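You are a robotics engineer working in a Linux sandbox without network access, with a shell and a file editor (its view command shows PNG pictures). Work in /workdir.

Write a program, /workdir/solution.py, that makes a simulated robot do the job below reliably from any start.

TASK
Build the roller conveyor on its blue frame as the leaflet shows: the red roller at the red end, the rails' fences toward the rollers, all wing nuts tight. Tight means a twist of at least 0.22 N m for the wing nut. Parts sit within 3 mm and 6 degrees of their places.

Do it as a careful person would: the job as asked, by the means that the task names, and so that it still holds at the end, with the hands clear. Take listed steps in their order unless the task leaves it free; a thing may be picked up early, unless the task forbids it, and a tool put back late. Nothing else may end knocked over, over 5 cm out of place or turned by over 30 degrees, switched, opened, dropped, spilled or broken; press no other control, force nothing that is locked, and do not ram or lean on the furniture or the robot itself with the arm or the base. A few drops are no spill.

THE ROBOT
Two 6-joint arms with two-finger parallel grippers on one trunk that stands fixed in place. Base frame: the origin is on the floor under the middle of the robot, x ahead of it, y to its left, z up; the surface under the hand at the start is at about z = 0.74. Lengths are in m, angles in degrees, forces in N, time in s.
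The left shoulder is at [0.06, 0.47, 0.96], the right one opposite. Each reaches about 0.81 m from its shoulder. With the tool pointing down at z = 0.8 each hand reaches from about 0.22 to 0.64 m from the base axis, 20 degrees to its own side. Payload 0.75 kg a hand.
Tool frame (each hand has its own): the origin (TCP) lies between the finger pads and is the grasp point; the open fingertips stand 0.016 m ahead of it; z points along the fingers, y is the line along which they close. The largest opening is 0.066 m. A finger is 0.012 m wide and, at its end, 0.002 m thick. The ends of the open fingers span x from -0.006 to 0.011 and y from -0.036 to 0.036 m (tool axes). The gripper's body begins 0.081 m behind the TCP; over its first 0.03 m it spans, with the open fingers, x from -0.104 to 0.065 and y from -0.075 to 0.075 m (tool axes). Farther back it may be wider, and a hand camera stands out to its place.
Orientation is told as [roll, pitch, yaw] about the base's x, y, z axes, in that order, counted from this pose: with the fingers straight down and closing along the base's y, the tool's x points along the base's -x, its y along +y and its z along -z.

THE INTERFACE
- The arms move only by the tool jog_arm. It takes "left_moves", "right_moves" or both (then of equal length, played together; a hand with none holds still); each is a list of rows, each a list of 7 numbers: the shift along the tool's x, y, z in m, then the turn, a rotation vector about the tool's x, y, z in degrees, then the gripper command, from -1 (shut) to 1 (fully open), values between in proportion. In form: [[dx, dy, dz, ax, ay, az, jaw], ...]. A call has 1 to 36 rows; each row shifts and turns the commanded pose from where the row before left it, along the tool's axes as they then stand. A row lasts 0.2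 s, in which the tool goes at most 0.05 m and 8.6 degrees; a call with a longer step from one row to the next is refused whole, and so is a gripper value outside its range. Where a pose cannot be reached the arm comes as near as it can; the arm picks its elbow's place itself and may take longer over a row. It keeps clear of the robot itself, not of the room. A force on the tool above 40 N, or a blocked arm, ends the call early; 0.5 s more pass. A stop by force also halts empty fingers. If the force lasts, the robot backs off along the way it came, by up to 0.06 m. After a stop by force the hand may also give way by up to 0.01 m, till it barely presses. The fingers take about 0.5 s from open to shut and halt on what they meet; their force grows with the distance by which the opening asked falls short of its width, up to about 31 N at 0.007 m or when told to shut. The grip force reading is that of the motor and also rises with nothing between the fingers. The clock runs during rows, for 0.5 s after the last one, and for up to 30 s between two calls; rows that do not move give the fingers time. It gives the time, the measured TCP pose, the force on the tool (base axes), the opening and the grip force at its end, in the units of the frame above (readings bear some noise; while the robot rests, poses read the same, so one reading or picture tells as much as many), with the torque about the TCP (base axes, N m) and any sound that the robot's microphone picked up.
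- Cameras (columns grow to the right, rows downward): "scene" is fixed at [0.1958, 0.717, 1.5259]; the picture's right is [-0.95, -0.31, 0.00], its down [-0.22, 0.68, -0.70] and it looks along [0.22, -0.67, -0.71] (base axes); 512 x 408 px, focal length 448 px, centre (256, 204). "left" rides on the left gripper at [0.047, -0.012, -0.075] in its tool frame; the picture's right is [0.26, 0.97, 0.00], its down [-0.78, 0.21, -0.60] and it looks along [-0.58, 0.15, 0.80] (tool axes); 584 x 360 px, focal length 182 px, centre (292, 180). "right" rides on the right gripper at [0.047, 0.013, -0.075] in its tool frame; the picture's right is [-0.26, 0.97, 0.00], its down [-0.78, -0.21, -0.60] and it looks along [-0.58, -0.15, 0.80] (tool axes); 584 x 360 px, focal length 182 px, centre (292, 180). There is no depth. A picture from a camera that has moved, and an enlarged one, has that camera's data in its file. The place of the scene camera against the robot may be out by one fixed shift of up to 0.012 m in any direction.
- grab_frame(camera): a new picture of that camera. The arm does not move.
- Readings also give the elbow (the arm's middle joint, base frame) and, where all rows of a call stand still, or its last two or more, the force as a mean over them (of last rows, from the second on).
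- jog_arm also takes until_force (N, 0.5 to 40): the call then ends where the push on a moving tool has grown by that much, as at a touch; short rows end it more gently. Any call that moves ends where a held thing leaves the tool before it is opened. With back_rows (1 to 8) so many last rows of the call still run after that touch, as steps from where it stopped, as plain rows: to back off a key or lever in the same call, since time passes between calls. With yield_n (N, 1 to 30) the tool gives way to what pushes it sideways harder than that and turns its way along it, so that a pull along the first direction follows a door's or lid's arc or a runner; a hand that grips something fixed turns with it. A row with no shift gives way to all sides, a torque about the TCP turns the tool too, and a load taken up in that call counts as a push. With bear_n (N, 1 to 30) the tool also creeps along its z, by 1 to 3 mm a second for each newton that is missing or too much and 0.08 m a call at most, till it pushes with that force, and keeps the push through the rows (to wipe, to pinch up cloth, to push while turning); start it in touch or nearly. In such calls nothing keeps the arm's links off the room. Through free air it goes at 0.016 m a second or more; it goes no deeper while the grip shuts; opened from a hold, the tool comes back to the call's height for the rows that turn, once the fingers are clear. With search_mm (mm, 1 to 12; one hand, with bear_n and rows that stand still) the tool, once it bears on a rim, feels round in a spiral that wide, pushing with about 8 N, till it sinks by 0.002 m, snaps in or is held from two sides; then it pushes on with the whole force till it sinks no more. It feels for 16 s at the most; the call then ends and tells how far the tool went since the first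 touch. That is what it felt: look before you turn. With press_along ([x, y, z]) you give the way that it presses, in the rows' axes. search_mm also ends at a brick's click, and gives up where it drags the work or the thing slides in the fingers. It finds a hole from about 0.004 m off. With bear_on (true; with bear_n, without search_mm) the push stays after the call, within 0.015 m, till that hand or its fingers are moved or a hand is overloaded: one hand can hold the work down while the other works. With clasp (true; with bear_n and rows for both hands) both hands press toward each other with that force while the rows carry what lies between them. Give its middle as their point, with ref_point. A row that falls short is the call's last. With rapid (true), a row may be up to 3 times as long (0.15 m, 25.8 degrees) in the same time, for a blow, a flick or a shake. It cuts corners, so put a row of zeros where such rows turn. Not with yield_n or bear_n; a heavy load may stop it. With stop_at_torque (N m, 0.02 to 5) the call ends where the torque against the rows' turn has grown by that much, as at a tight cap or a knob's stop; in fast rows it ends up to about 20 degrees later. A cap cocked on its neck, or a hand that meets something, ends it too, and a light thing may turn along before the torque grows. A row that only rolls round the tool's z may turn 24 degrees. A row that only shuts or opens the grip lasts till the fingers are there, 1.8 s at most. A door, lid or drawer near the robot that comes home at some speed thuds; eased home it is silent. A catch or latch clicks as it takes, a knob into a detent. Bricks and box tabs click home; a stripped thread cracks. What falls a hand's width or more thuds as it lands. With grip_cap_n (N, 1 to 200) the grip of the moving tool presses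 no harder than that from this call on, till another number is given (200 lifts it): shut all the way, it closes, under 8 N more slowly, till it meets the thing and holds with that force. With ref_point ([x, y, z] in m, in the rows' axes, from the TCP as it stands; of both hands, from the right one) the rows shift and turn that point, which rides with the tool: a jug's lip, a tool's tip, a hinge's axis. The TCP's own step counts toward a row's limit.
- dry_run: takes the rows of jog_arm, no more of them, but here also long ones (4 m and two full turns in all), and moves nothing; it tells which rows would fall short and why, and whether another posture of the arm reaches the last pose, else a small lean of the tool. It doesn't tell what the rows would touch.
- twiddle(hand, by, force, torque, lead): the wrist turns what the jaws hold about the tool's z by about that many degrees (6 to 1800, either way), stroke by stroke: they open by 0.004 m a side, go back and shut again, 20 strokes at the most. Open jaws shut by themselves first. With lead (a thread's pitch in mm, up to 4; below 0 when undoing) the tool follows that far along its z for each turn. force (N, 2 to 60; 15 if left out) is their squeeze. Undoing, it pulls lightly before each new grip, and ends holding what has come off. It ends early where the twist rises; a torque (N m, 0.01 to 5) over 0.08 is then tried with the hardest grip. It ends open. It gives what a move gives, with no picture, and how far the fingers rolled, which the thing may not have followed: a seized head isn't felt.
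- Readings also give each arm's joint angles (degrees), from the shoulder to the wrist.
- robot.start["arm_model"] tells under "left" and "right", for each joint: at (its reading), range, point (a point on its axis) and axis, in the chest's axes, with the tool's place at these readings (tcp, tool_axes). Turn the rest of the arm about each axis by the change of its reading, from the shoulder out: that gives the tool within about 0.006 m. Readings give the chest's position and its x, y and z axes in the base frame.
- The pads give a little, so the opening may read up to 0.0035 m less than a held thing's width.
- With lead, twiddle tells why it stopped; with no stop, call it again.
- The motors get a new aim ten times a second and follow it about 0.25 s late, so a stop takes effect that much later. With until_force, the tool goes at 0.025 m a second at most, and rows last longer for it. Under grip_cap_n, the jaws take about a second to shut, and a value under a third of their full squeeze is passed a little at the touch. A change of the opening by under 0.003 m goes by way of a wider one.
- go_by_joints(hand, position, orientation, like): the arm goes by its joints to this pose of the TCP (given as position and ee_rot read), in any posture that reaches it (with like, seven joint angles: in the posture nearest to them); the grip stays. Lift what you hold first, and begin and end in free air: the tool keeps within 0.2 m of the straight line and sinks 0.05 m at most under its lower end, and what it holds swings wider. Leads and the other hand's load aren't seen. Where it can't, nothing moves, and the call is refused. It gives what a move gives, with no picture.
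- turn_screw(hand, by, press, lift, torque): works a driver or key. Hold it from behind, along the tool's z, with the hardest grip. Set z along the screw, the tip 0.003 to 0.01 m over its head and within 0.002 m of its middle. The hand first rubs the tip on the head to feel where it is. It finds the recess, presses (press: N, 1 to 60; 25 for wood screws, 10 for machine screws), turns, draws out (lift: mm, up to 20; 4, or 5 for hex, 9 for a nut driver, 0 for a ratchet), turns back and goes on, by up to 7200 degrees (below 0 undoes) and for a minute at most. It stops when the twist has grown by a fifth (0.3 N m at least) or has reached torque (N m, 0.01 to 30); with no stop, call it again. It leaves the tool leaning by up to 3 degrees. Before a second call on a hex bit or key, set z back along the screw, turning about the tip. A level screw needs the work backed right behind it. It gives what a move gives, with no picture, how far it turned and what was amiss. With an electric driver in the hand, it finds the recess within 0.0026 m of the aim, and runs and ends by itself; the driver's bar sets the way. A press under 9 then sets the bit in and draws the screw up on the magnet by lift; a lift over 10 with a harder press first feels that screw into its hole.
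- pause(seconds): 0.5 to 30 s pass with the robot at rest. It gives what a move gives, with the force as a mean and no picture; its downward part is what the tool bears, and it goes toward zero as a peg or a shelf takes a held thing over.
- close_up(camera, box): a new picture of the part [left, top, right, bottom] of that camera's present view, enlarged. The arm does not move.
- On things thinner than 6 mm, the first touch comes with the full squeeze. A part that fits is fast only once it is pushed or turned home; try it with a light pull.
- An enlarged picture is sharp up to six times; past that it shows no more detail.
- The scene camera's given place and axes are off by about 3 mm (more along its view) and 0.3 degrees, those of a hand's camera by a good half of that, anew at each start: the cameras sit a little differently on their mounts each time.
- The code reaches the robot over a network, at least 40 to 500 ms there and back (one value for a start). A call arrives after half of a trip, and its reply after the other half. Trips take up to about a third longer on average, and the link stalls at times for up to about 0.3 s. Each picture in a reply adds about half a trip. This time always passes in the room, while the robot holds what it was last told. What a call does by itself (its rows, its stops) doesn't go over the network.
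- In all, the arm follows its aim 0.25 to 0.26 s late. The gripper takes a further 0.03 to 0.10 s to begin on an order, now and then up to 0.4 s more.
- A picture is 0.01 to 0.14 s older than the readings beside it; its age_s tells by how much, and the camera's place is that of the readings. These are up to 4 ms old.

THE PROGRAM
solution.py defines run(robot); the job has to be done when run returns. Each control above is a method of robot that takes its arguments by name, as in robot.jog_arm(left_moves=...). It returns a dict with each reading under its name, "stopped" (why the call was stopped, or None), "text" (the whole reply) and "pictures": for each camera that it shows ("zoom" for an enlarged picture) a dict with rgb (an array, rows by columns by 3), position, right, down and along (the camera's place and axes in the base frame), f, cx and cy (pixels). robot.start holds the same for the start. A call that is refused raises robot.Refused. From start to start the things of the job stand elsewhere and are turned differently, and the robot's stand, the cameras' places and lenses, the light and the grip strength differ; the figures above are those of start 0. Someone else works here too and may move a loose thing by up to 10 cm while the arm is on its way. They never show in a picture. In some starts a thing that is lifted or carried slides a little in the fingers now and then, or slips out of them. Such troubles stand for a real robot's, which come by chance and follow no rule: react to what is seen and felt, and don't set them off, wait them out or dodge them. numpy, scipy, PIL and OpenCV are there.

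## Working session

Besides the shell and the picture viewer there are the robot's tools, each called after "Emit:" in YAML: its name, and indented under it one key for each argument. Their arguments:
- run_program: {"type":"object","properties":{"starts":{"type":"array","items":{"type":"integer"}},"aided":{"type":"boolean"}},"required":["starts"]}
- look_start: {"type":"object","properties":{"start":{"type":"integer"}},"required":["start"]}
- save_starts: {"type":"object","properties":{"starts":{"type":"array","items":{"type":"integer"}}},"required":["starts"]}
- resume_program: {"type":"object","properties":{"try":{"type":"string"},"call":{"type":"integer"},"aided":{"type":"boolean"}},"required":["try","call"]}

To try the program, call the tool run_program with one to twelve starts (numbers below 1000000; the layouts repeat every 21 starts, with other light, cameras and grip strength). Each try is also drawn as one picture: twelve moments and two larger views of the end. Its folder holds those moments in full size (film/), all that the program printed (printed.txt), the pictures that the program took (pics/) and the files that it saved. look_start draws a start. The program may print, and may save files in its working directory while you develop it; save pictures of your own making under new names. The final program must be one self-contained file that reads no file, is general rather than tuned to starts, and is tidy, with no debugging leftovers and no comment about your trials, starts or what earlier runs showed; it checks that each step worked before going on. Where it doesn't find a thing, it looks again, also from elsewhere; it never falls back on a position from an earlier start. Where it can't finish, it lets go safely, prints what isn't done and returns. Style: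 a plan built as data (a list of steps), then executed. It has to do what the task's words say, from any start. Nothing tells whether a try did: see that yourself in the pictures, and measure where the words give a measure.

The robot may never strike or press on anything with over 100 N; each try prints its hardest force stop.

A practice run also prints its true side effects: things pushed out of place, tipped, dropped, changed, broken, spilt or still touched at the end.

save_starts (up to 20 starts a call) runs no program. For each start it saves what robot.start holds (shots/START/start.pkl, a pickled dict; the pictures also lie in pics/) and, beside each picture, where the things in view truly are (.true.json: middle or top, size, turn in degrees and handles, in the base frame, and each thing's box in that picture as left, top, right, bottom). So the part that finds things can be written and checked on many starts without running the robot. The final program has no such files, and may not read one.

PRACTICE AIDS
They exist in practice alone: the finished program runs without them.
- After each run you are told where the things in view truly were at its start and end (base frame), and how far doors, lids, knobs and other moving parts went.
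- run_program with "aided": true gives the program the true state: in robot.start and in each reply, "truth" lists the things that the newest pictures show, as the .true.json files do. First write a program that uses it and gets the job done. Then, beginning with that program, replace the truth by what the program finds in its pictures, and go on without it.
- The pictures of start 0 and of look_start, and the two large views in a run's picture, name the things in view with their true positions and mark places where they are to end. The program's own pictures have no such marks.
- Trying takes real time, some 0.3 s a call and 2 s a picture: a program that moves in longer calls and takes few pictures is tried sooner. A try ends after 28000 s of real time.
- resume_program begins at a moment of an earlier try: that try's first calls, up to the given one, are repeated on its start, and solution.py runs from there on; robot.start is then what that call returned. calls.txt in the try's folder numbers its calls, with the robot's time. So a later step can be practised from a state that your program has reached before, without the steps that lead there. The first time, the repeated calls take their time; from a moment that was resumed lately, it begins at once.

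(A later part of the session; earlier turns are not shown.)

Emit:
run_program:
  starts: [212,213,214,215,216,217,218,219,220,221]

```text
start 212: the program ran to its end; ended at 2905 s after 1501 calls; force stops 0; side effects: none; picture: runs/038_start212/film.png
truly, at the start (base frame, m): saddle bush middle [0.297, -0.15, 0.754], turned -104.0 degrees; saddle bush middle [0.604, -0.251, 0.754], turned -120.0 degrees; saddle bush middle [0.484, -0.296, 0.754], turned 52.0 degrees; saddle bush middle [0.353, -0.292, 0.754], turned -49.0 degrees; saddle bush middle [0.381, -0.169, 0.754], turned 122.0 degrees; saddle bush middle [0.655, -0.037, 0.754], turned -24.0 degrees; saddle bush middle [0.432, -0.223, 0.754], turned 13.0 degrees; saddle bush middle [0.286, -0.109, 0.754], turned -17.0 degrees; steel roller middle [0.335, 0.355, 0.775], turned -1.0 degrees; steel roller middle [0.551, 0.351, 0.775], turned -1.0 degrees; steel roller middle [0.479, 0.352, 0.775], turned -1.0 degrees; brake roller middle [0.407, 0.353, 0.775], turned -1.0 degrees; guide rail middle [0.375, 0.094, 0.755], turned -87.0 degrees; guide rail middle [0.308, 0.091, 0.755], turned -90.0 degrees; wing nut middle [0.317, -0.211, 0.75], turned 100.0 degrees; wing nut middle [0.457, -0.174, 0.75], turned -154.0 degrees
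truly, at the end (base frame, m): saddle bush middle [0.427, 0.106, 0.786], turned -93.0 degrees; saddle bush middle [0.57, 0.167, 0.786], turned -93.0 degrees; saddle bush middle [0.566, 0.098, 0.786], turned -93.0 degrees; saddle bush middle [0.559, -0.042, 0.786], turned 87.0 degrees; saddle bush middle [0.431, 0.175, 0.786], turned -93.0 degrees; steel roller middle [0.494, 0.032, 0.789], turned 87.0 degrees; steel roller middle [0.5, 0.171, 0.789], turned 87.0 degrees; steel roller middle [0.497, 0.102, 0.789], turned 87.0 degrees; brake roller middle [0.488, -0.038, 0.789], turned 87.0 degrees; guide rail middle [0.42, 0.07, 0.815], turned 87.0 degrees; guide rail middle [0.571, 0.062, 0.815], turned -93.0 degrees; wing nut middle [0.411, -0.076, 0.814], turned -169.0 degrees; wing nut middle [0.562, -0.085, 0.814], turned -2.0 degrees; wing nut middle [0.428, 0.219, 0.814], turned 85.0 degrees; wing nut middle [0.58, 0.21, 0.814], turned 93.0 degrees; end disc middle [0.36, 0.545, 0.779], turned -90.0 degrees
Trying to bring the frame within reach: the guide rail is not where it was thought to be.
The conveyor is built.

start 213: the program ran to its end; ended at 2455 s after 1545 calls; force stops 0; side effects: none; picture: runs/038_start213/film.png
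truly, at the start (base frame, m): saddle bush middle [0.316, -0.148, 0.754], turned -66.0 degrees; saddle bush middle [0.411, -0.216, 0.754], turned 127.0 degrees; saddle bush middle [0.269, -0.16, 0.754], turned -175.0 degrees; saddle bush middle [0.602, -0.189, 0.754], turned 172.0 degrees; saddle bush middle [0.31, -0.326, 0.754], turned 165.0 degrees; saddle bush middle [0.532, -0.138, 0.754], turned 121.0 degrees; saddle bush middle [0.471, -0.239, 0.754], turned 114.0 degrees; saddle bush middle [0.645, -0.081, 0.754], turned -79.0 degrees; steel roller middle [0.305, 0.347, 0.775], turned -4.0 degrees; steel roller middle [0.52, 0.33, 0.775], turned -4.0 degrees; steel roller middle [0.448, 0.336, 0.775], turned -4.0 degrees; brake roller middle [0.377, 0.341, 0.775], turned -4.0 degrees; guide rail middle [0.376, 0.016, 0.755], turned -96.0 degrees; guide rail middle [0.297, 0.071, 0.755], turned -90.0 degrees; wing nut middle [0.4, -0.293, 0.75], turned 24.0 degrees; wing nut middle [0.35, -0.249, 0.75], turned -91.0 degrees
truly, at the end (base frame, m): saddle bush middle [0.565, -0.033, 0.786], turned 90.0 degrees; saddle bush middle [0.426, 0.178, 0.786], turned 90.0 degrees; saddle bush middle [0.426, 0.108, 0.786], turned -90.0 degrees; saddle bush middle [0.566, 0.107, 0.786], turned 90.0 degrees; saddle bush middle [0.566, 0.177, 0.786], turned 90.0 degrees; steel roller middle [0.496, 0.037, 0.789], turned 90.0 degrees; steel roller middle [0.496, 0.177, 0.789], turned 90.0 degrees; steel roller middle [0.496, 0.107, 0.789], turned 90.0 degrees; brake roller middle [0.494, -0.033, 0.789], turned 90.0 degrees; guide rail middle [0.42, 0.073, 0.815], turned 89.0 degrees; guide rail middle [0.573, 0.072, 0.815], turned -90.0 degrees; wing nut middle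 [0.571, -0.076, 0.814], turned 179.0 degrees; wing nut middle [0.419, -0.075, 0.814], turned 10.0 degrees; wing nut middle [0.421, 0.221, 0.814], turned -98.0 degrees; wing nut middle [0.573, 0.22, 0.814], turned -79.0 degrees; end disc middle [0.36, 0.545, 0.779], turned -90.0 degrees
Trying to put a guide rail over its studs: the left arm was stopped: stopped in row 10 (left hand): the held thing left the tool; the commanded pose is now the measured one.
Trying to put a guide rail over its studs: the guide rail has slipped out.
Trying to screw a wing nut tight at the blue end: the wing nut is not where it was thought to be.
The conveyor is built.

start 214: the program ran to its end; ended at 2504 s after 1541 calls; force stops 0; side effects: none; picture: runs/038_start214/film.png
truly, at the start (base frame, m): saddle bush middle [0.41, -0.213, 0.754], turned 94.0 degrees; saddle bush middle [0.528, -0.113, 0.754], turned -174.0 degrees; saddle bush middle [0.534, -0.176, 0.754], turned -120.0 degrees; saddle bush middle [0.363, -0.176, 0.754], turned -48.0 degrees; saddle bush middle [0.643, -0.33, 0.754], turned 94.0 degrees; saddle bush middle [0.414, -0.276, 0.754], turned -169.0 degrees; saddle bush middle [0.357, -0.228, 0.754], turned -173.0 degrees; saddle bush middle [0.287, -0.144, 0.754], turned -27.0 degrees; steel roller middle [0.392, 0.379, 0.775], turned -2.0 degrees; steel roller middle [0.608, 0.371, 0.775], turned -2.0 degrees; steel roller middle [0.536, 0.374, 0.775], turned -2.0 degrees; brake roller middle [0.464, 0.376, 0.775], turned -2.0 degrees; guide rail middle [0.379, 0.053, 0.755], turned -89.0 degrees; guide rail middle [0.327, 0.056, 0.755], turned 90.0 degrees; wing nut middle [0.461, -0.181, 0.75], turned 3.0 degrees; wing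 nut middle [0.413, -0.162, 0.75], turned -86.0 degrees
truly, at the end (base frame, m): saddle bush middle [0.425, 0.176, 0.786], turned -91.0 degrees; saddle bush middle [0.566, 0.105, 0.786], turned 90.0 degrees; saddle bush middle [0.426, 0.106, 0.786], turned -90.0 degrees; saddle bush middle [0.566, 0.175, 0.786], turned 89.0 degrees; steel roller middle [0.497, 0.035, 0.789], turned 90.0 degrees; steel roller middle [0.494, 0.176, 0.789], turned 89.0 degrees; steel roller middle [0.497, 0.105, 0.789], turned 90.0 degrees; brake roller middle [0.497, -0.034, 0.789], turned -90.0 degrees; guide rail middle [0.572, 0.071, 0.815], turned -90.0 degrees; guide rail middle [0.42, 0.07, 0.815], turned 90.0 degrees; wing nut middle [0.42, 0.219, 0.814], turned 93.0 degrees; wing nut middle [0.571, -0.078, 0.814], turned -2.0 degrees; wing nut middle [0.419, -0.077, 0.814], turned -170.0 degrees; wing nut middle [0.572, 0.218, 0.814], turned 104.0 degrees; end disc middle [0.36, 0.545, 0.779], turned -90.0 degrees; ball bearing middle [0.36, 0.592, 0.775], turned -90.0 degrees
The conveyor is built.

start 215: the program ran to its end; ended at 2556 s after 1448 calls; force stops 0; side effects: none; picture: runs/038_start215/film.png
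truly, at the start (base frame, m): saddle bush middle [0.456, -0.385, 0.754], turned 87.0 degrees; saddle bush middle [0.627, -0.372, 0.754], turned -111.0 degrees; saddle bush middle [0.397, -0.243, 0.754], turned 175.0 degrees; saddle bush middle [0.523, -0.24, 0.754], turned -115.0 degrees; saddle bush middle [0.523, -0.286, 0.754], turned 74.0 degrees; saddle bush middle [0.339, -0.312, 0.754], turned 113.0 degrees; saddle bush middle [0.441, -0.333, 0.754], turned 90.0 degrees; saddle bush middle [0.289, -0.284, 0.754], turned -76.0 degrees; steel roller middle [0.384, 0.283, 0.775], turned -2.0 degrees; steel roller middle [0.6, 0.274, 0.775], turned -2.0 degrees; steel roller middle [0.528, 0.277, 0.775], turned -2.0 degrees; brake roller middle [0.456, 0.28, 0.775], turned -2.0 degrees; guide rail middle [0.368, -0.046, 0.755], turned -87.0 degrees; guide rail middle [0.293, -0.016, 0.755], turned -90.0 degrees; wing nut middle [0.479, -0.312, 0.75], turned -92.0 degrees; wing nut middle [0.394, -0.391, 0.75], turned 135.0 degrees
truly, at the end (base frame, m): saddle bush middle [0.42, 0.074, 0.786], turned -90.0 degrees; saddle bush middle [0.421, -0.135, 0.786], turned -90.0 degrees; saddle bush middle [0.56, 0.006, 0.786], turned 91.0 degrees; saddle bush middle [0.561, -0.064, 0.786], turned -90.0 degrees; saddle bush middle [0.42, -0.065, 0.786], turned -90.0 degrees; steel roller middle [0.492, -0.065, 0.789], turned -90.0 degrees; steel roller middle [0.49, 0.075, 0.789], turned 91.0 degrees; steel roller middle [0.491, 0.006, 0.789], turned 91.0 degrees; brake roller middle [0.493, -0.135, 0.789], turned -90.0 degrees; guide rail middle [0.414, -0.03, 0.815], turned 91.0 degrees; guide rail middle [0.567, -0.029, 0.815], turned -90.0 degrees; wing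 nut middle [0.567, -0.177, 0.814], turned -14.0 degrees; wing nut middle [0.415, -0.178, 0.814], turned -7.0 degrees; wing nut middle [0.565, 0.119, 0.814], turned -87.0 degrees; wing nut middle [0.413, 0.118, 0.814], turned -102.0 degrees; ball bearing middle [0.36, 0.492, 0.775], turned -90.0 degrees
The conveyor is built.

start 216: the program ran to its end; ended at 2379 s after 1166 calls; force stops 0; side effects: none; picture: runs/038_start216/film.png
truly, at the start (base frame, m): saddle bush middle [0.676, -0.267, 0.754], turned -146.0 degrees; saddle bush middle [0.316, -0.342, 0.754], turned 45.0 degrees; saddle bush middle [0.53, -0.375, 0.754], turned -111.0 degrees; saddle bush middle [0.649, -0.394, 0.754], turned 23.0 degrees; saddle bush middle [0.352, -0.269, 0.754], turned -106.0 degrees; saddle bush middle [0.667, -0.327, 0.754], turned -34.0 degrees; saddle bush middle [0.294, -0.297, 0.754], turned -127.0 degrees; saddle bush middle [0.571, -0.324, 0.754], turned 154.0 degrees; steel roller middle [0.416, 0.28, 0.775], turned 13.0 degrees; steel roller middle [0.626, 0.33, 0.775], turned 13.0 degrees; steel roller middle [0.556, 0.314, 0.775], turned 13.0 degrees; brake roller middle [0.486, 0.297, 0.775], turned 13.0 degrees; guide rail middle [0.363, -0.067, 0.755], turned -89.0 degrees; guide rail middle [0.295, -0.001, 0.755], turned -92.0 degrees; wing nut middle [0.356, -0.361, 0.75], turned -93.0 degrees; wing nut middle [0.347, -0.415, 0.75], turned -17.0 degrees
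truly, at the end (base frame, m): saddle bush middle [0.556, 0.076, 0.786], turned -90.0 degrees; saddle bush middle [0.557, -0.135, 0.786], turned 90.0 degrees; saddle bush middle [0.557, -0.064, 0.786], turned 90.0 degrees; saddle bush middle [0.416, 0.075, 0.786], turned 91.0 degrees; saddle bush middle [0.417, -0.065, 0.786], turned -89.0 degrees; saddle bush middle [0.556, 0.006, 0.786], turned 90.0 degrees; saddle bush middle [0.418, -0.135, 0.786], turned -90.0 degrees; saddle bush middle [0.416, 0.005, 0.786], turned -90.0 degrees; steel roller middle [0.485, -0.065, 0.789], turned -89.0 degrees; steel roller middle [0.485, 0.076, 0.789], turned 91.0 degrees; steel roller middle [0.485, 0.005, 0.789], turned 91.0 degrees; brake roller middle [0.487, -0.135, 0.789], turned -90.0 degrees; guide rail middle [0.332, -0.069, 0.755], turned -90.0 degrees; guide rail middle [0.346, 0.02, 0.758], turned -89.0 degrees; wing nut middle [0.356, -0.361, 0.75], turned -93.0 degrees; wing nut middle [0.347, -0.415, 0.75], turned -17.0 degrees
Trying to set a saddle bush into its notch: the saddle bush is not where it was thought to be.
Trying to lay a steel roller into its bushes: the steel roller is not where it was thought to be.
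Trying to put a guide rail over its studs: the right arm was stopped: stopped in row 14 (right hand): the held thing left the tool; the commanded pose is now the measured one.
Trying to put a guide rail over its studs: the guide rail is not where it was thought to be.
Trying to put a guide rail over its studs: a guide rail is not found.
Trying to put a guide rail over its studs: a guide rail is not found.
Not done: put a guide rail over its studs; put a guide rail over its studs; bring the blue end within reach; screw a wing nut tight at the blue end; screw a wing nut tight at the blue end; bring the red end within reach; screw a wing nut tight at the red end; screw a wing nut tight at the red end; centre the rollers between their bushes.

start 217: the program ran to its end; ended at 2174 s after 1507 calls; force stops 0; side effects: none; picture: runs/038_start217/film.png
truly, at the start (base frame, m): saddle bush middle [0.395, -0.308, 0.754], turned 45.0 degrees; saddle bush middle [0.487, -0.4, 0.754], turned -169.0 degrees; saddle bush middle [0.495, -0.256, 0.754], turned 135.0 degrees; saddle bush middle [0.628, -0.232, 0.754], turned -142.0 degrees; saddle bush middle [0.742, -0.311, 0.754], turned -97.0 degrees; saddle bush middle [0.334, -0.351, 0.754], turned 123.0 degrees; saddle bush middle [0.665, -0.316, 0.754], turned -84.0 degrees; saddle bush middle [0.658, -0.189, 0.754], turned -102.0 degrees; steel roller middle [0.361, 0.231, 0.775], turned 4.0 degrees; steel roller middle [0.576, 0.246, 0.775], turned 4.0 degrees; steel roller middle [0.504, 0.241, 0.775], turned 4.0 degrees; brake roller middle [0.432, 0.236, 0.775], turned 4.0 degrees; guide rail middle [0.364, -0.102, 0.755], turned -91.0 degrees; guide rail middle [0.289, -0.004,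 0.755], turned -89.0 degrees; wing nut middle [0.434, -0.424, 0.75], turned -31.0 degrees; wing nut middle [0.416, -0.263, 0.75], turned -20.0 degrees
truly, at the end (base frame, m): saddle bush middle [0.568, -0.132, 0.786], turned 91.0 degrees; saddle bush middle [0.428, -0.133, 0.786], turned -89.0 degrees; saddle bush middle [0.568, -0.061, 0.786], turned 91.0 degrees; saddle bush middle [0.565, 0.079, 0.786], turned -89.0 degrees; saddle bush middle [0.427, -0.063, 0.786], turned 91.0 degrees; saddle bush middle [0.425, 0.076, 0.786], turned -89.0 degrees; saddle bush middle [0.566, 0.009, 0.786], turned -89.0 degrees; steel roller middle [0.499, -0.062, 0.789], turned 91.0 degrees; steel roller middle [0.494, 0.077, 0.789], turned 91.0 degrees; steel roller middle [0.496, 0.008, 0.789], turned 91.0 degrees; brake roller middle [0.5, -0.132, 0.789], turned -89.0 degrees; guide rail middle [0.573, -0.025, 0.815], turned -89.0 degrees; guide rail middle [0.422, -0.029, 0.815], turned 91.0 degrees; wing nut middle [0.575, -0.174, 0.814], turned 166.0 degrees; wing nut middle [0.423, -0.177, 0.814], turned 174.0 degrees; wing nut middle [0.571, 0.122, 0.814], turned 92.0 degrees
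Trying to set a saddle bush into its notch: the saddle bush is not where it was thought to be.
The conveyor is built.

start 218: the program ran to its end; ended at 2752 s after 1680 calls; force stops 0; side effects: none; picture: runs/038_start218/film.png
truly, at the start (base frame, m): saddle bush middle [0.504, -0.032, 0.754], turned -68.0 degrees; saddle bush middle [0.409, -0.045, 0.754], turned -23.0 degrees; saddle bush middle [0.571, -0.065, 0.754], turned 125.0 degrees; saddle bush middle [0.321, -0.184, 0.754], turned 159.0 degrees; saddle bush middle [0.295, -0.234, 0.754], turned -84.0 degrees; saddle bush middle [0.469, -0.218, 0.754], turned 129.0 degrees; saddle bush middle [0.586, 0.136, 0.754], turned -90.0 degrees; saddle bush middle [0.475, -0.175, 0.754], turned -180.0 degrees; steel roller middle [0.282, 0.435, 0.775], turned 4.0 degrees; steel roller middle [0.498, 0.449, 0.775], turned 4.0 degrees; steel roller middle [0.426, 0.444, 0.775], turned 4.0 degrees; brake roller middle [0.354, 0.439, 0.775], turned 4.0 degrees; guide rail middle [0.326, 0.112, 0.755], turned -89.0 degrees; guide rail middle [0.257, 0.11, 0.755], turned 90.0 degrees; wing nut middle [0.369, -0.109, 0.75], turned 157.0 degrees; wing nut middle [0.489, -0.076, 0.75], turned 178.0 degrees
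truly, at the end (base frame, m): saddle bush middle [0.373, 0.203, 0.786], turned -89.0 degrees; saddle bush middle [0.373, 0.273, 0.786], turned -89.0 degrees; saddle bush middle [0.514, 0.274, 0.786], turned -89.0 degrees; saddle bush middle [0.374, 0.133, 0.786], turned 91.0 degrees; saddle bush middle [0.514, 0.205, 0.786], turned -90.0 degrees; steel roller middle [0.444, 0.135, 0.789], turned 91.0 degrees; steel roller middle [0.443, 0.273, 0.789], turned 91.0 degrees; steel roller middle [0.444, 0.204, 0.789], turned 90.0 degrees; brake roller middle [0.446, 0.063, 0.789], turned 91.0 degrees; guide rail middle [0.521, 0.169, 0.815], turned -89.0 degrees; guide rail middle [0.368, 0.167, 0.815], turned 91.0 degrees; wing nut middle [0.522, 0.022, 0.814], turned -101.0 degrees; wing nut middle [0.367, 0.316, 0.814], turned 108.0 degrees; wing nut middle [0.37, 0.02, 0.814], turned -158.0 degrees; wing nut middle [0.519, 0.318, 0.814], turned -66.0 degrees; end disc middle [0.31, 0.645, 0.779], turned -90.0 degrees
Trying to set a saddle bush into its notch: the saddle bush is not where it was thought to be.
Trying to put a guide rail over its studs: the guide rail is not where it was thought to be.
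The conveyor is built.

start 219: the program ran to its end; ended at 2432 s after 1550 calls; force stops 0; side effects: none; picture: runs/038_start219/film.png
truly, at the start (base frame, m): saddle bush middle [0.376, -0.287, 0.754], turned -118.0 degrees; saddle bush middle [0.432, -0.402, 0.754], turned 3.0 degrees; saddle bush middle [0.485, -0.237, 0.754], turned -97.0 degrees; saddle bush middle [0.425, -0.337, 0.754], turned 121.0 degrees; saddle bush middle [0.367, -0.333, 0.754], turned 27.0 degrees; saddle bush middle [0.436, -0.234, 0.754], turned 140.0 degrees; saddle bush middle [0.342, -0.382, 0.754], turned 149.0 degrees; saddle bush middle [0.683, -0.238, 0.754], turned -9.0 degrees; steel roller middle [0.317, 0.258, 0.775], turned -2.0 degrees; steel roller middle [0.533, 0.252, 0.775], turned -2.0 degrees; steel roller middle [0.461, 0.254, 0.775], turned -2.0 degrees; brake roller middle [0.389, 0.256, 0.775], turned -2.0 degrees; guide rail middle [0.378, -0.023, 0.755], turned -86.0 degrees; guide rail middle [0.304, -0.11, 0.755], turned -90.0 degrees; wing nut middle [0.373, -0.229, 0.75], turned -57.0 degrees; wing nut middle [0.512, -0.4, 0.75], turned -27.0 degrees
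truly, at the end (base frame, m): saddle bush middle [0.424, -0.068, 0.786], turned -89.0 degrees; saddle bush middle [0.563, 0.004, 0.786], turned 91.0 degrees; saddle bush middle [0.425, -0.138, 0.786], turned 91.0 degrees; saddle bush middle [0.421, 0.071, 0.786], turned 91.0 degrees; saddle bush middle [0.563, -0.066, 0.786], turned 91.0 degrees; saddle bush middle [0.561, 0.074, 0.786], turned -89.0 degrees; steel roller middle [0.494, -0.067, 0.789], turned -89.0 degrees; steel roller middle [0.491, 0.073, 0.789], turned 91.0 degrees; steel roller middle [0.494, 0.003, 0.789], turned 91.0 degrees; brake roller middle [0.495, -0.137, 0.789], turned -89.0 degrees; guide rail middle [0.418, -0.034, 0.815], turned 91.0 degrees; guide rail middle [0.57, -0.03, 0.815], turned -89.0 degrees; wing nut middle [0.42, -0.181, 0.814], turned -1.0 degrees; wing nut middle [0.572, -0.179, 0.814], turned 166.0 degrees; wing nut middle [0.415, 0.115, 0.814], turned -98.0 degrees; wing nut middle [0.567, 0.117, 0.814], turned 89.0 degrees
Trying to put a guide rail over its studs: the guide rail does not go in.
The conveyor is built.

start 220: the program ran to its end; ended at 2544 s after 1558 calls; force stops 0; side effects: none; picture: runs/038_start220/film.png
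truly, at the start (base frame, m): saddle bush middle [0.326, -0.288, 0.754], turned -133.0 degrees; saddle bush middle [0.4, -0.255, 0.754], turned 122.0 degrees; saddle bush middle [0.444, -0.302, 0.754], turned 114.0 degrees; saddle bush middle [0.416, -0.348, 0.754], turned -24.0 degrees; saddle bush middle [0.629, -0.073, 0.754], turned -109.0 degrees; saddle bush middle [0.397, -0.406, 0.754], turned 6.0 degrees; saddle bush middle [0.561, -0.353, 0.754], turned 16.0 degrees; saddle bush middle [0.326, -0.352, 0.754], turned -128.0 degrees; steel roller middle [0.378, 0.246, 0.775], turned 22.0 degrees; steel roller middle [0.578, 0.328, 0.775], turned 22.0 degrees; steel roller middle [0.511, 0.301, 0.775], turned 22.0 degrees; brake roller middle [0.444, 0.274, 0.775], turned 22.0 degrees; guide rail middle [0.36, -0.039, 0.755], turned -93.0 degrees; guide rail middle [0.294, -0.048, 0.755], turned -89.0 degrees; wing nut middle [0.292, -0.397, 0.75], turned -177.0 degrees; wing nut middle [0.545, -0.299, 0.75], turned 130.0 degrees
truly, at the end (base frame, m): saddle bush middle [0.43, -0.061, 0.786], turned -90.0 degrees; saddle bush middle [0.43, 0.079, 0.786], turned 90.0 degrees; saddle bush middle [0.569, 0.008, 0.786], turned 90.0 degrees; saddle bush middle [0.569, 0.079, 0.786], turned -90.0 degrees; saddle bush middle [0.43, -0.131, 0.786], turned 90.0 degrees; saddle bush middle [0.57, -0.061, 0.786], turned -90.0 degrees; steel roller middle [0.5, -0.061, 0.789], turned 90.0 degrees; steel roller middle [0.5, 0.079, 0.789], turned 90.0 degrees; steel roller middle [0.5, 0.008, 0.789], turned 90.0 degrees; brake roller middle [0.5, -0.131, 0.789], turned -90.0 degrees; guide rail middle [0.576, -0.026, 0.815], turned -90.0 degrees; guide rail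 middle [0.424, -0.027, 0.815], turned 90.0 degrees; wing nut middle [0.576, -0.174, 0.814], turned -12.0 degrees; wing nut middle [0.424, -0.174, 0.814], turned 0.0 degrees; wing nut middle [0.424, 0.122, 0.814], turned -104.0 degrees; wing nut middle [0.576, 0.122, 0.814], turned -89.0 degrees
Trying to bring the frame within reach: the left arm was stopped: stopped in row 9 (left hand): the held thing left the tool; the commanded pose is now the measured one.
Trying to bring the frame within reach: the guide rail is not where it was thought to be.
The conveyor is built.

start 221: the program ran to its end; ended at 2403 s after 1437 calls; force stops 0; side effects: none; picture: runs/038_start221/film.png
truly, at the start (base frame, m): saddle bush middle [0.618, -0.148, 0.754], turned 99.0 degrees; saddle bush middle [0.518, -0.257, 0.754], turned 127.0 degrees; saddle bush middle [0.416, -0.232, 0.754], turned -179.0 degrees; saddle bush middle [0.441, -0.153, 0.754], turned -170.0 degrees; saddle bush middle [0.414, -0.331, 0.754], turned -126.0 degrees; saddle bush middle [0.633, 0.025, 0.754], turned -131.0 degrees; saddle bush middle [0.357, -0.198, 0.754], turned -94.0 degrees; saddle bush middle [0.679, -0.292, 0.754], turned 7.0 degrees; steel roller middle [0.392, 0.39, 0.775], turned 8.0 degrees; steel roller middle [0.605, 0.42, 0.775], turned 8.0 degrees; steel roller middle [0.534, 0.41, 0.775], turned 8.0 degrees; brake roller middle [0.463, 0.4, 0.775], turned 8.0 degrees; guide rail middle [0.377, 0.035, 0.755], turned -94.0 degrees; guide rail middle [0.309, -0.05, 0.755], turned -94.0 degrees; wing nut middle [0.352, -0.275, 0.75], turned -60.0 degrees; wing nut middle [0.495, -0.135, 0.75], turned 85.0 degrees
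truly, at the end (base frame, m): saddle bush middle [0.428, 0.174, 0.786], turned 90.0 degrees; saddle bush middle [0.569, -0.035, 0.786], turned -90.0 degrees; saddle bush middle [0.567, 0.105, 0.786], turned 90.0 degrees; saddle bush middle [0.428, 0.104, 0.786], turned -90.0 degrees; saddle bush middle [0.567, 0.175, 0.786], turned 90.0 degrees; steel roller middle [0.498, 0.034, 0.789], turned 90.0 degrees; steel roller middle [0.497, 0.174, 0.789], turned 90.0 degrees; steel roller middle [0.497, 0.104, 0.789], turned 90.0 degrees; brake roller middle [0.499, -0.035, 0.789], turned 90.0 degrees; guide rail middle [0.575, 0.069, 0.815], turned -90.0 degrees; guide rail middle [0.423, 0.07, 0.815], turned 90.0 degrees; wing nut middle [0.423, -0.079, 0.814], turned -71.0 degrees; wing nut middle [0.575, -0.078, 0.814], turned 179.0 degrees; wing nut middle [0.573, 0.218, 0.814], turned -78.0 degrees; wing nut middle [0.421, 0.217, 0.814], turned -93.0 degrees; end disc middle [0.36, 0.545, 0.779], turned -90.0 degrees
Trying to screw a wing nut tight at the red end: the wing nut is not where it was thought to be.
The conveyor is built.
```

```bash
cd /workdir && cmp solution.py snap/final_C.py && echo same && python3 -m py_compile solution.py && echo compiles && wc -l solution.py && ls runs | grep ^038 && for d in runs/038_*; do echo "== $d"; cat $d/printed.txt; done
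```

```text
same
compiles
1996 solution.py
038_start212
038_start213
038_start214
038_start215
038_start216
038_start217
038_start218
038_start219
038_start220
038_start221
== runs/038_start212
Trying to bring the frame within reach: the guide rail is not where it was thought to be.
The conveyor is built.
== runs/038_start213
Trying to put a guide rail over its studs: the left arm was stopped: stopped in row 10 (left hand): the held thing left the tool; the commanded pose is now the measured one.
Trying to put a guide rail over its studs: the guide rail has slipped out.
Trying to screw a wing nut tight at the blue end: the wing nut is not where it was thought to be.
The conveyor is built.
== runs/038_start214
The conveyor is built.
== runs/038_start215
The conveyor is built.
== runs/038_start216
Trying to set a saddle bush into its notch: the saddle bush is not where it was thought to be.
Trying to lay a steel roller into its bushes: the steel roller is not where it was thought to be.
Trying to put a guide rail over its studs: the right arm was stopped: stopped in row 14 (right hand): the held thing left the tool; the commanded pose is now the measured one.
Trying to put a guide rail over its studs: the guide rail is not where it was thought to be.
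Trying to put a guide rail over its studs: a guide rail is not found.
Trying to put a guide rail over its studs: a guide rail is not found.
Not done: put a guide rail over its studs; put a guide rail over its studs; bring the blue end within reach; screw a wing nut tight at the blue end; screw a wing nut tight at the blue end; bring the red end within reach; screw a wing nut tight at the red end; screw a wing nut tight at the red end; centre the rollers between their bushes.
== runs/038_start217
Trying to set a saddle bush into its notch: the saddle bush is not where it was thought to be.
The conveyor is built.
== runs/038_start218
Trying to set a saddle bush into its notch: the saddle bush is not where it was thought to be.
Trying to put a guide rail over its studs: the guide rail is not where it was thought to be.
The conveyor is built.
== runs/038_start219
Trying to put a guide rail over its studs: the guide rail does not go in.
The conveyor is built.
== runs/038_start220
Trying to bring the frame within reach: the left arm was stopped: stopped in row 9 (left hand): the held thing left the tool; the commanded pose is now the measured one.
Trying to bring the frame within reach: the guide rail is not where it was thought to be.
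The conveyor is built.
== runs/038_start221
Trying to screw a wing nut tight at the red end: the wing nut is not where it was thought to be.
The conveyor is built.
```

View /workdir/runs/038_start216/film.png

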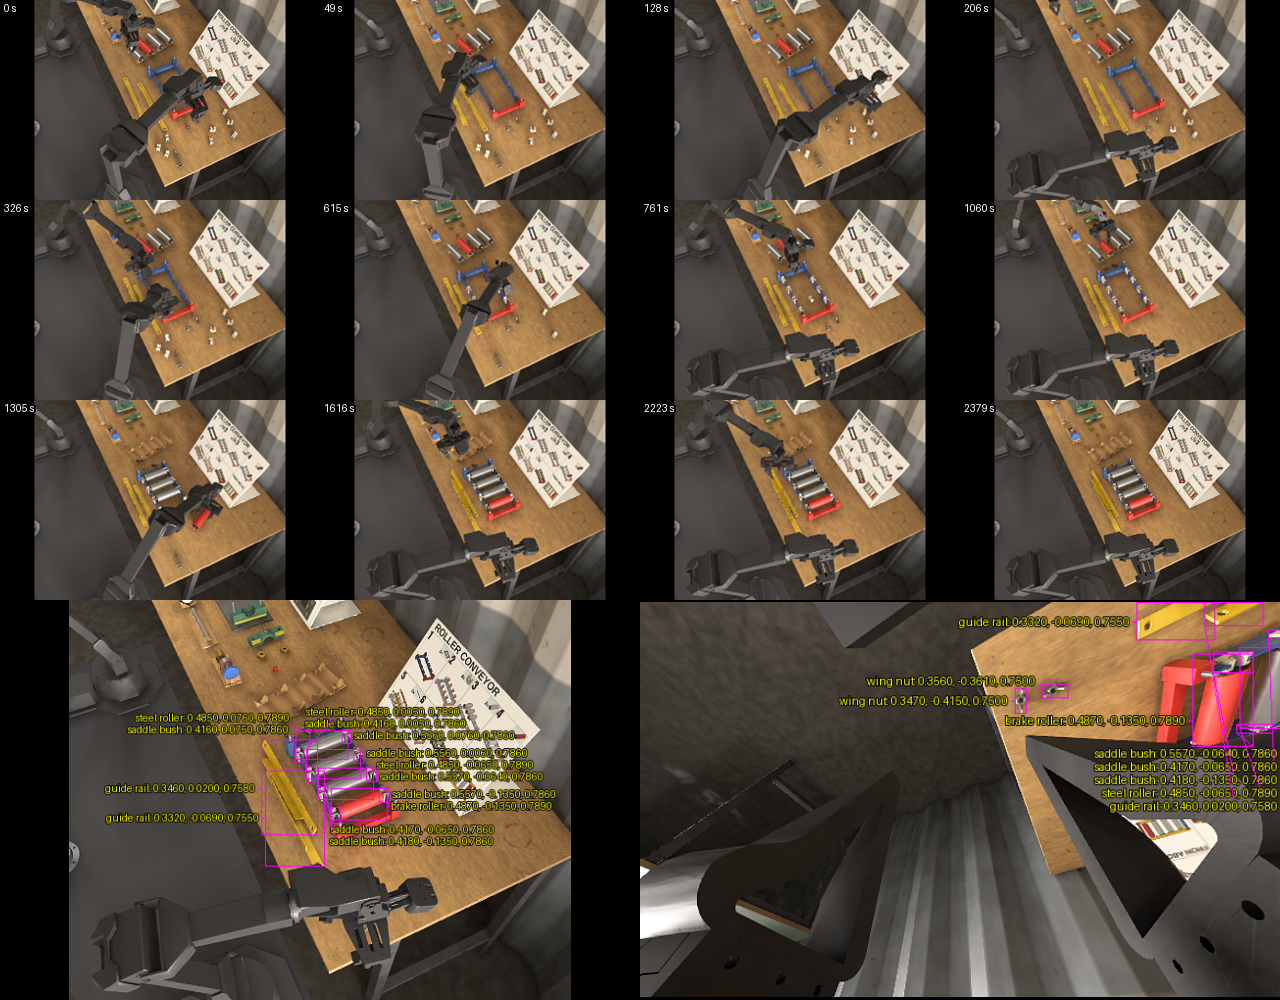

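View /workdir/runs/038_start220/film.png

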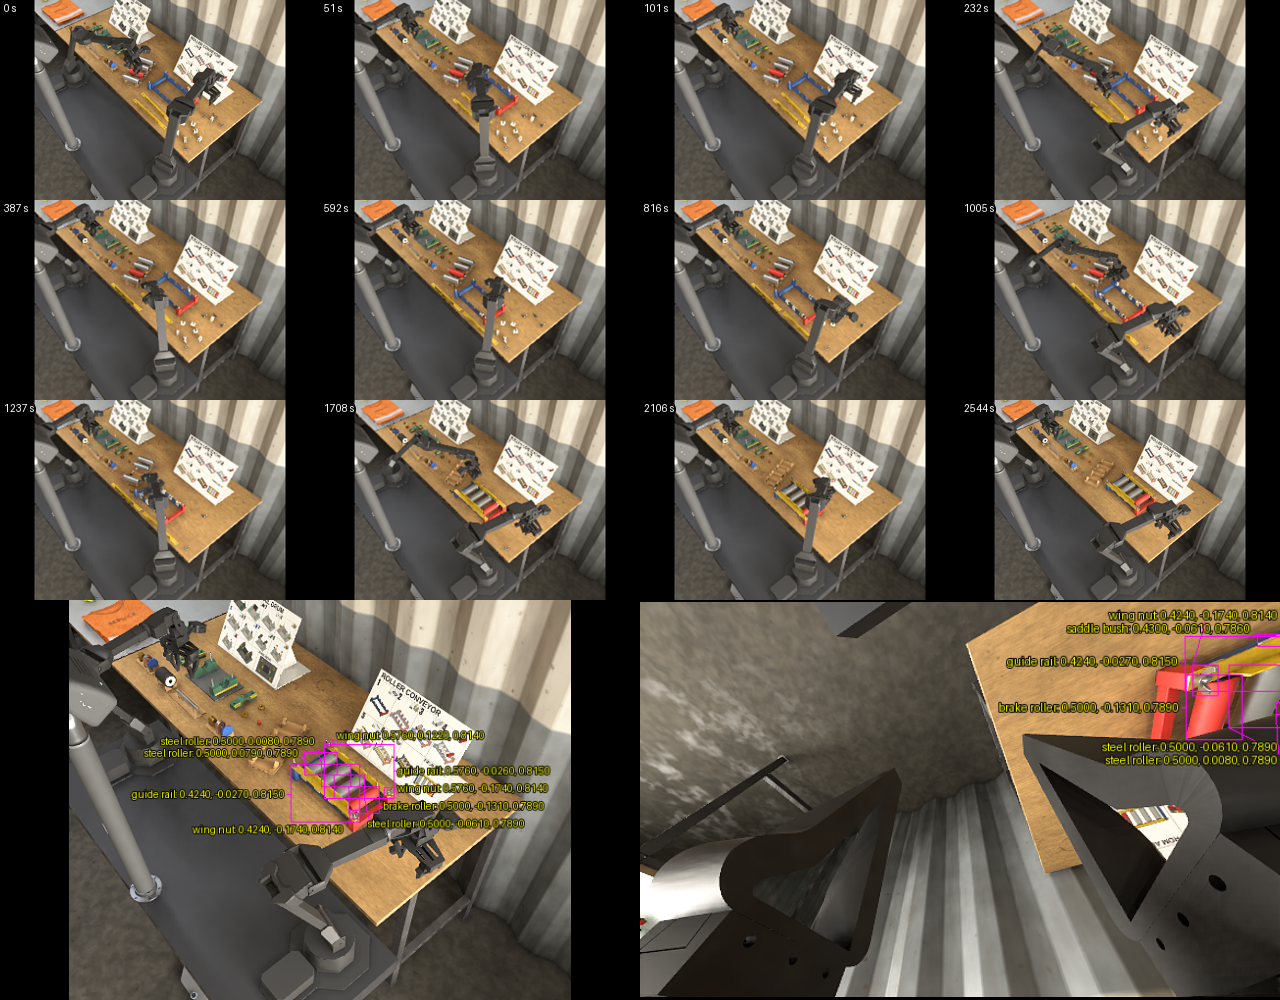

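```bash
cd /workdir && grep -n -i -E "hand.?over|pass_|relay|other hand|inside the frame|set_down" solution.py | head -30; echo ---; grep -n -i "left the tool" runs/038_start216/calls.txt | head; echo ---; head -5 runs/038_start216/calls.txt | cut -c1-250
```

```text
264:    """Grips that keep the hand over one half of the frame: on the near post, or on the near rail's fence."""
874:    def hand_over(self, parent, ideal, free, spread):
911:        thing.hand_over(self.frame, seat, np.r_[UP, UP] * (thing.kind is NUT), 0.5)
1412:    def relay(self, thing, onward, barred=0):
1545:        thing.hand_over(leg.arm.tool, inv(leg.hold), (1, 0, 1, 0, 1, 0), (0.6, 0.4, 1, 2, 3, 1.5))
1551:        thing.hand_over(parent, ideal, free, spread)
1571:    def set_down(self, arm, thing, goal):
1581:        self.set_down(leg.arm, thing, leg.goal)
1676:        nut.hand_over(self.frame, top, (0, 0, 1, 0, 0, 1), (0.1, 0.1, 1, 0.5, 0.5, 6))
1767:                self.set_down(arm, thing, thing.origin)
1772:RELAY_COST, ELBOW_ROOM = 1.3, 35
1865:            leg = self.relay(thing, onward) if legs[thing].cost > RELAY_COST else Leg()
1866:            if legs[thing].cost < leg.cost + RELAY_COST:
1876:    def pass_over(self, thing, arm):
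1883:            leg = Leg() if at_hand and aside else self.relay(thing, onward, lane)
1886:            if aside and leg.cost > 2 * RELAY_COST:
1887:                leg = self.relay(thing, onward)
1895:            self.pass_over(nut, left)
1898:                self.pass_over(roller, right)
---
---
1 4.6 s jog_arm
2 7.7 s jog_arm
3 7.9 s grab_frame
4 9.1 s jog_arm
5 9.2 s grab_frame
```

```bash
cd /workdir && cmp solution.py snap/final_C.py && echo same && sed -n 1412,1445p solution.py && sed -n 1855,1875p solution.py
```

```text
same
    def relay(self, thing, onward, barred=0):
        """A carry to a spot from which one of these holds can take the thing on; its cost is that of the whole way."""
        spots = self.spots(thing, barred)
        return self.route(thing, spots, norm(spots[:, :3, 3] - thing.T[:3, 3]) / 1500, onward=onward)

    def park(self, thing, barred=0, drift=(0, 0)):
        """A carry to an easy spot nearby. A fallen thing is stood up there, or nearly so, or else laid down such that
        the next grip can do that, or at least fetched nearer."""
        def carry(tilt, rough=False):
            spots, angle = self.spots(thing, barred, tilt), np.arccos(tilt[2, 2])
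            way = spots[:, :2, 3] - thing.T[:2, 3]
            remote = ramp(np.min([norm(spots[:, :2, 3] - arm.shoulder[:2]) for arm in self.arms], 0), 530, 680)
            righting = [Leg(grip.cost, arm, grip, grip.T) for arm, grip in product(self.arms, thing.kind.grips)
                        if 27 * DEG < angle - np.arccos(-grip.T[2, 2]) < 47 * DEG] if angle > 45 * DEG else None
            return self.route(thing, spots, angle + norm(way) / 300 + 6 * remote - way @ drift,
                              onward=None if rough else righting, rough=rough)

        if thing.T[2, 2] > 0.9 or thing.shape is RED_ROLLER.shape:
            return carry(pose())
        rests = thing.kind.rests
        if on_its_fence(thing):
            spots = self.spots(thing, barred, rests[1])
            ways = norm(spots[:, :3, 3] - thing.T[:3, 3])
            roomy = self.room_to_tip(thing, spots, 30) & (ways > 15)
            return self.route(thing, spots[roomy], ways[roomy] / 300)
        for tilts in ([pose(), rx(28 * DEG), rx(-28 * DEG), ry(28 * DEG)], rests[1:3], rests[3:]):
            leg = best_of(map(carry, tilts))
            if leg.arm or thing.kind is RAIL:
                return leg
        return carry(pose(*-thing.T[:3, 3]) @ thing.T, rough=True)

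    def room_to_tip(self, rail, poses, beyond=0):
        """For each of these poses of a rail that lies on its fence, whether its foot would come down on bare table,
        with that much room beyond its middle."""

    def ready(self, seat):
        """Brings the handiest loose part for a seat to where one hand can take it and fit it."""
        for _ in range(5):
            goal = self.frame.T @ seat.T
            inside = [thing for thing in self.lying_in(self.zone(about(0, FRAME_HALF_X), FRAME_HALF_Y))
                      if thing.kind is seat.kind]
            legs = {thing: self.route(thing, [goal], fitting=True) for thing in inside or self.loose(seat.kind)}
            thing = min(legs, key=lambda thing: (legs[thing].cost, norm(thing.T[:3, 3] - goal[:3, 3])))
            onward = self.holds(thing, goal, self.obstacles(thing), True)
            leg = self.relay(thing, onward) if legs[thing].cost > RELAY_COST else Leg()
            if legs[thing].cost < leg.cost + RELAY_COST:
                return thing, legs[thing]
            if onward and not leg.arm:
                leg = self.park(thing)
            if leg.arm:
                self.shift(thing, leg)
            else:
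                self.draw_near([seat])
        raise Trouble(f"no {seat.kind.name} can be brought to its place")
```

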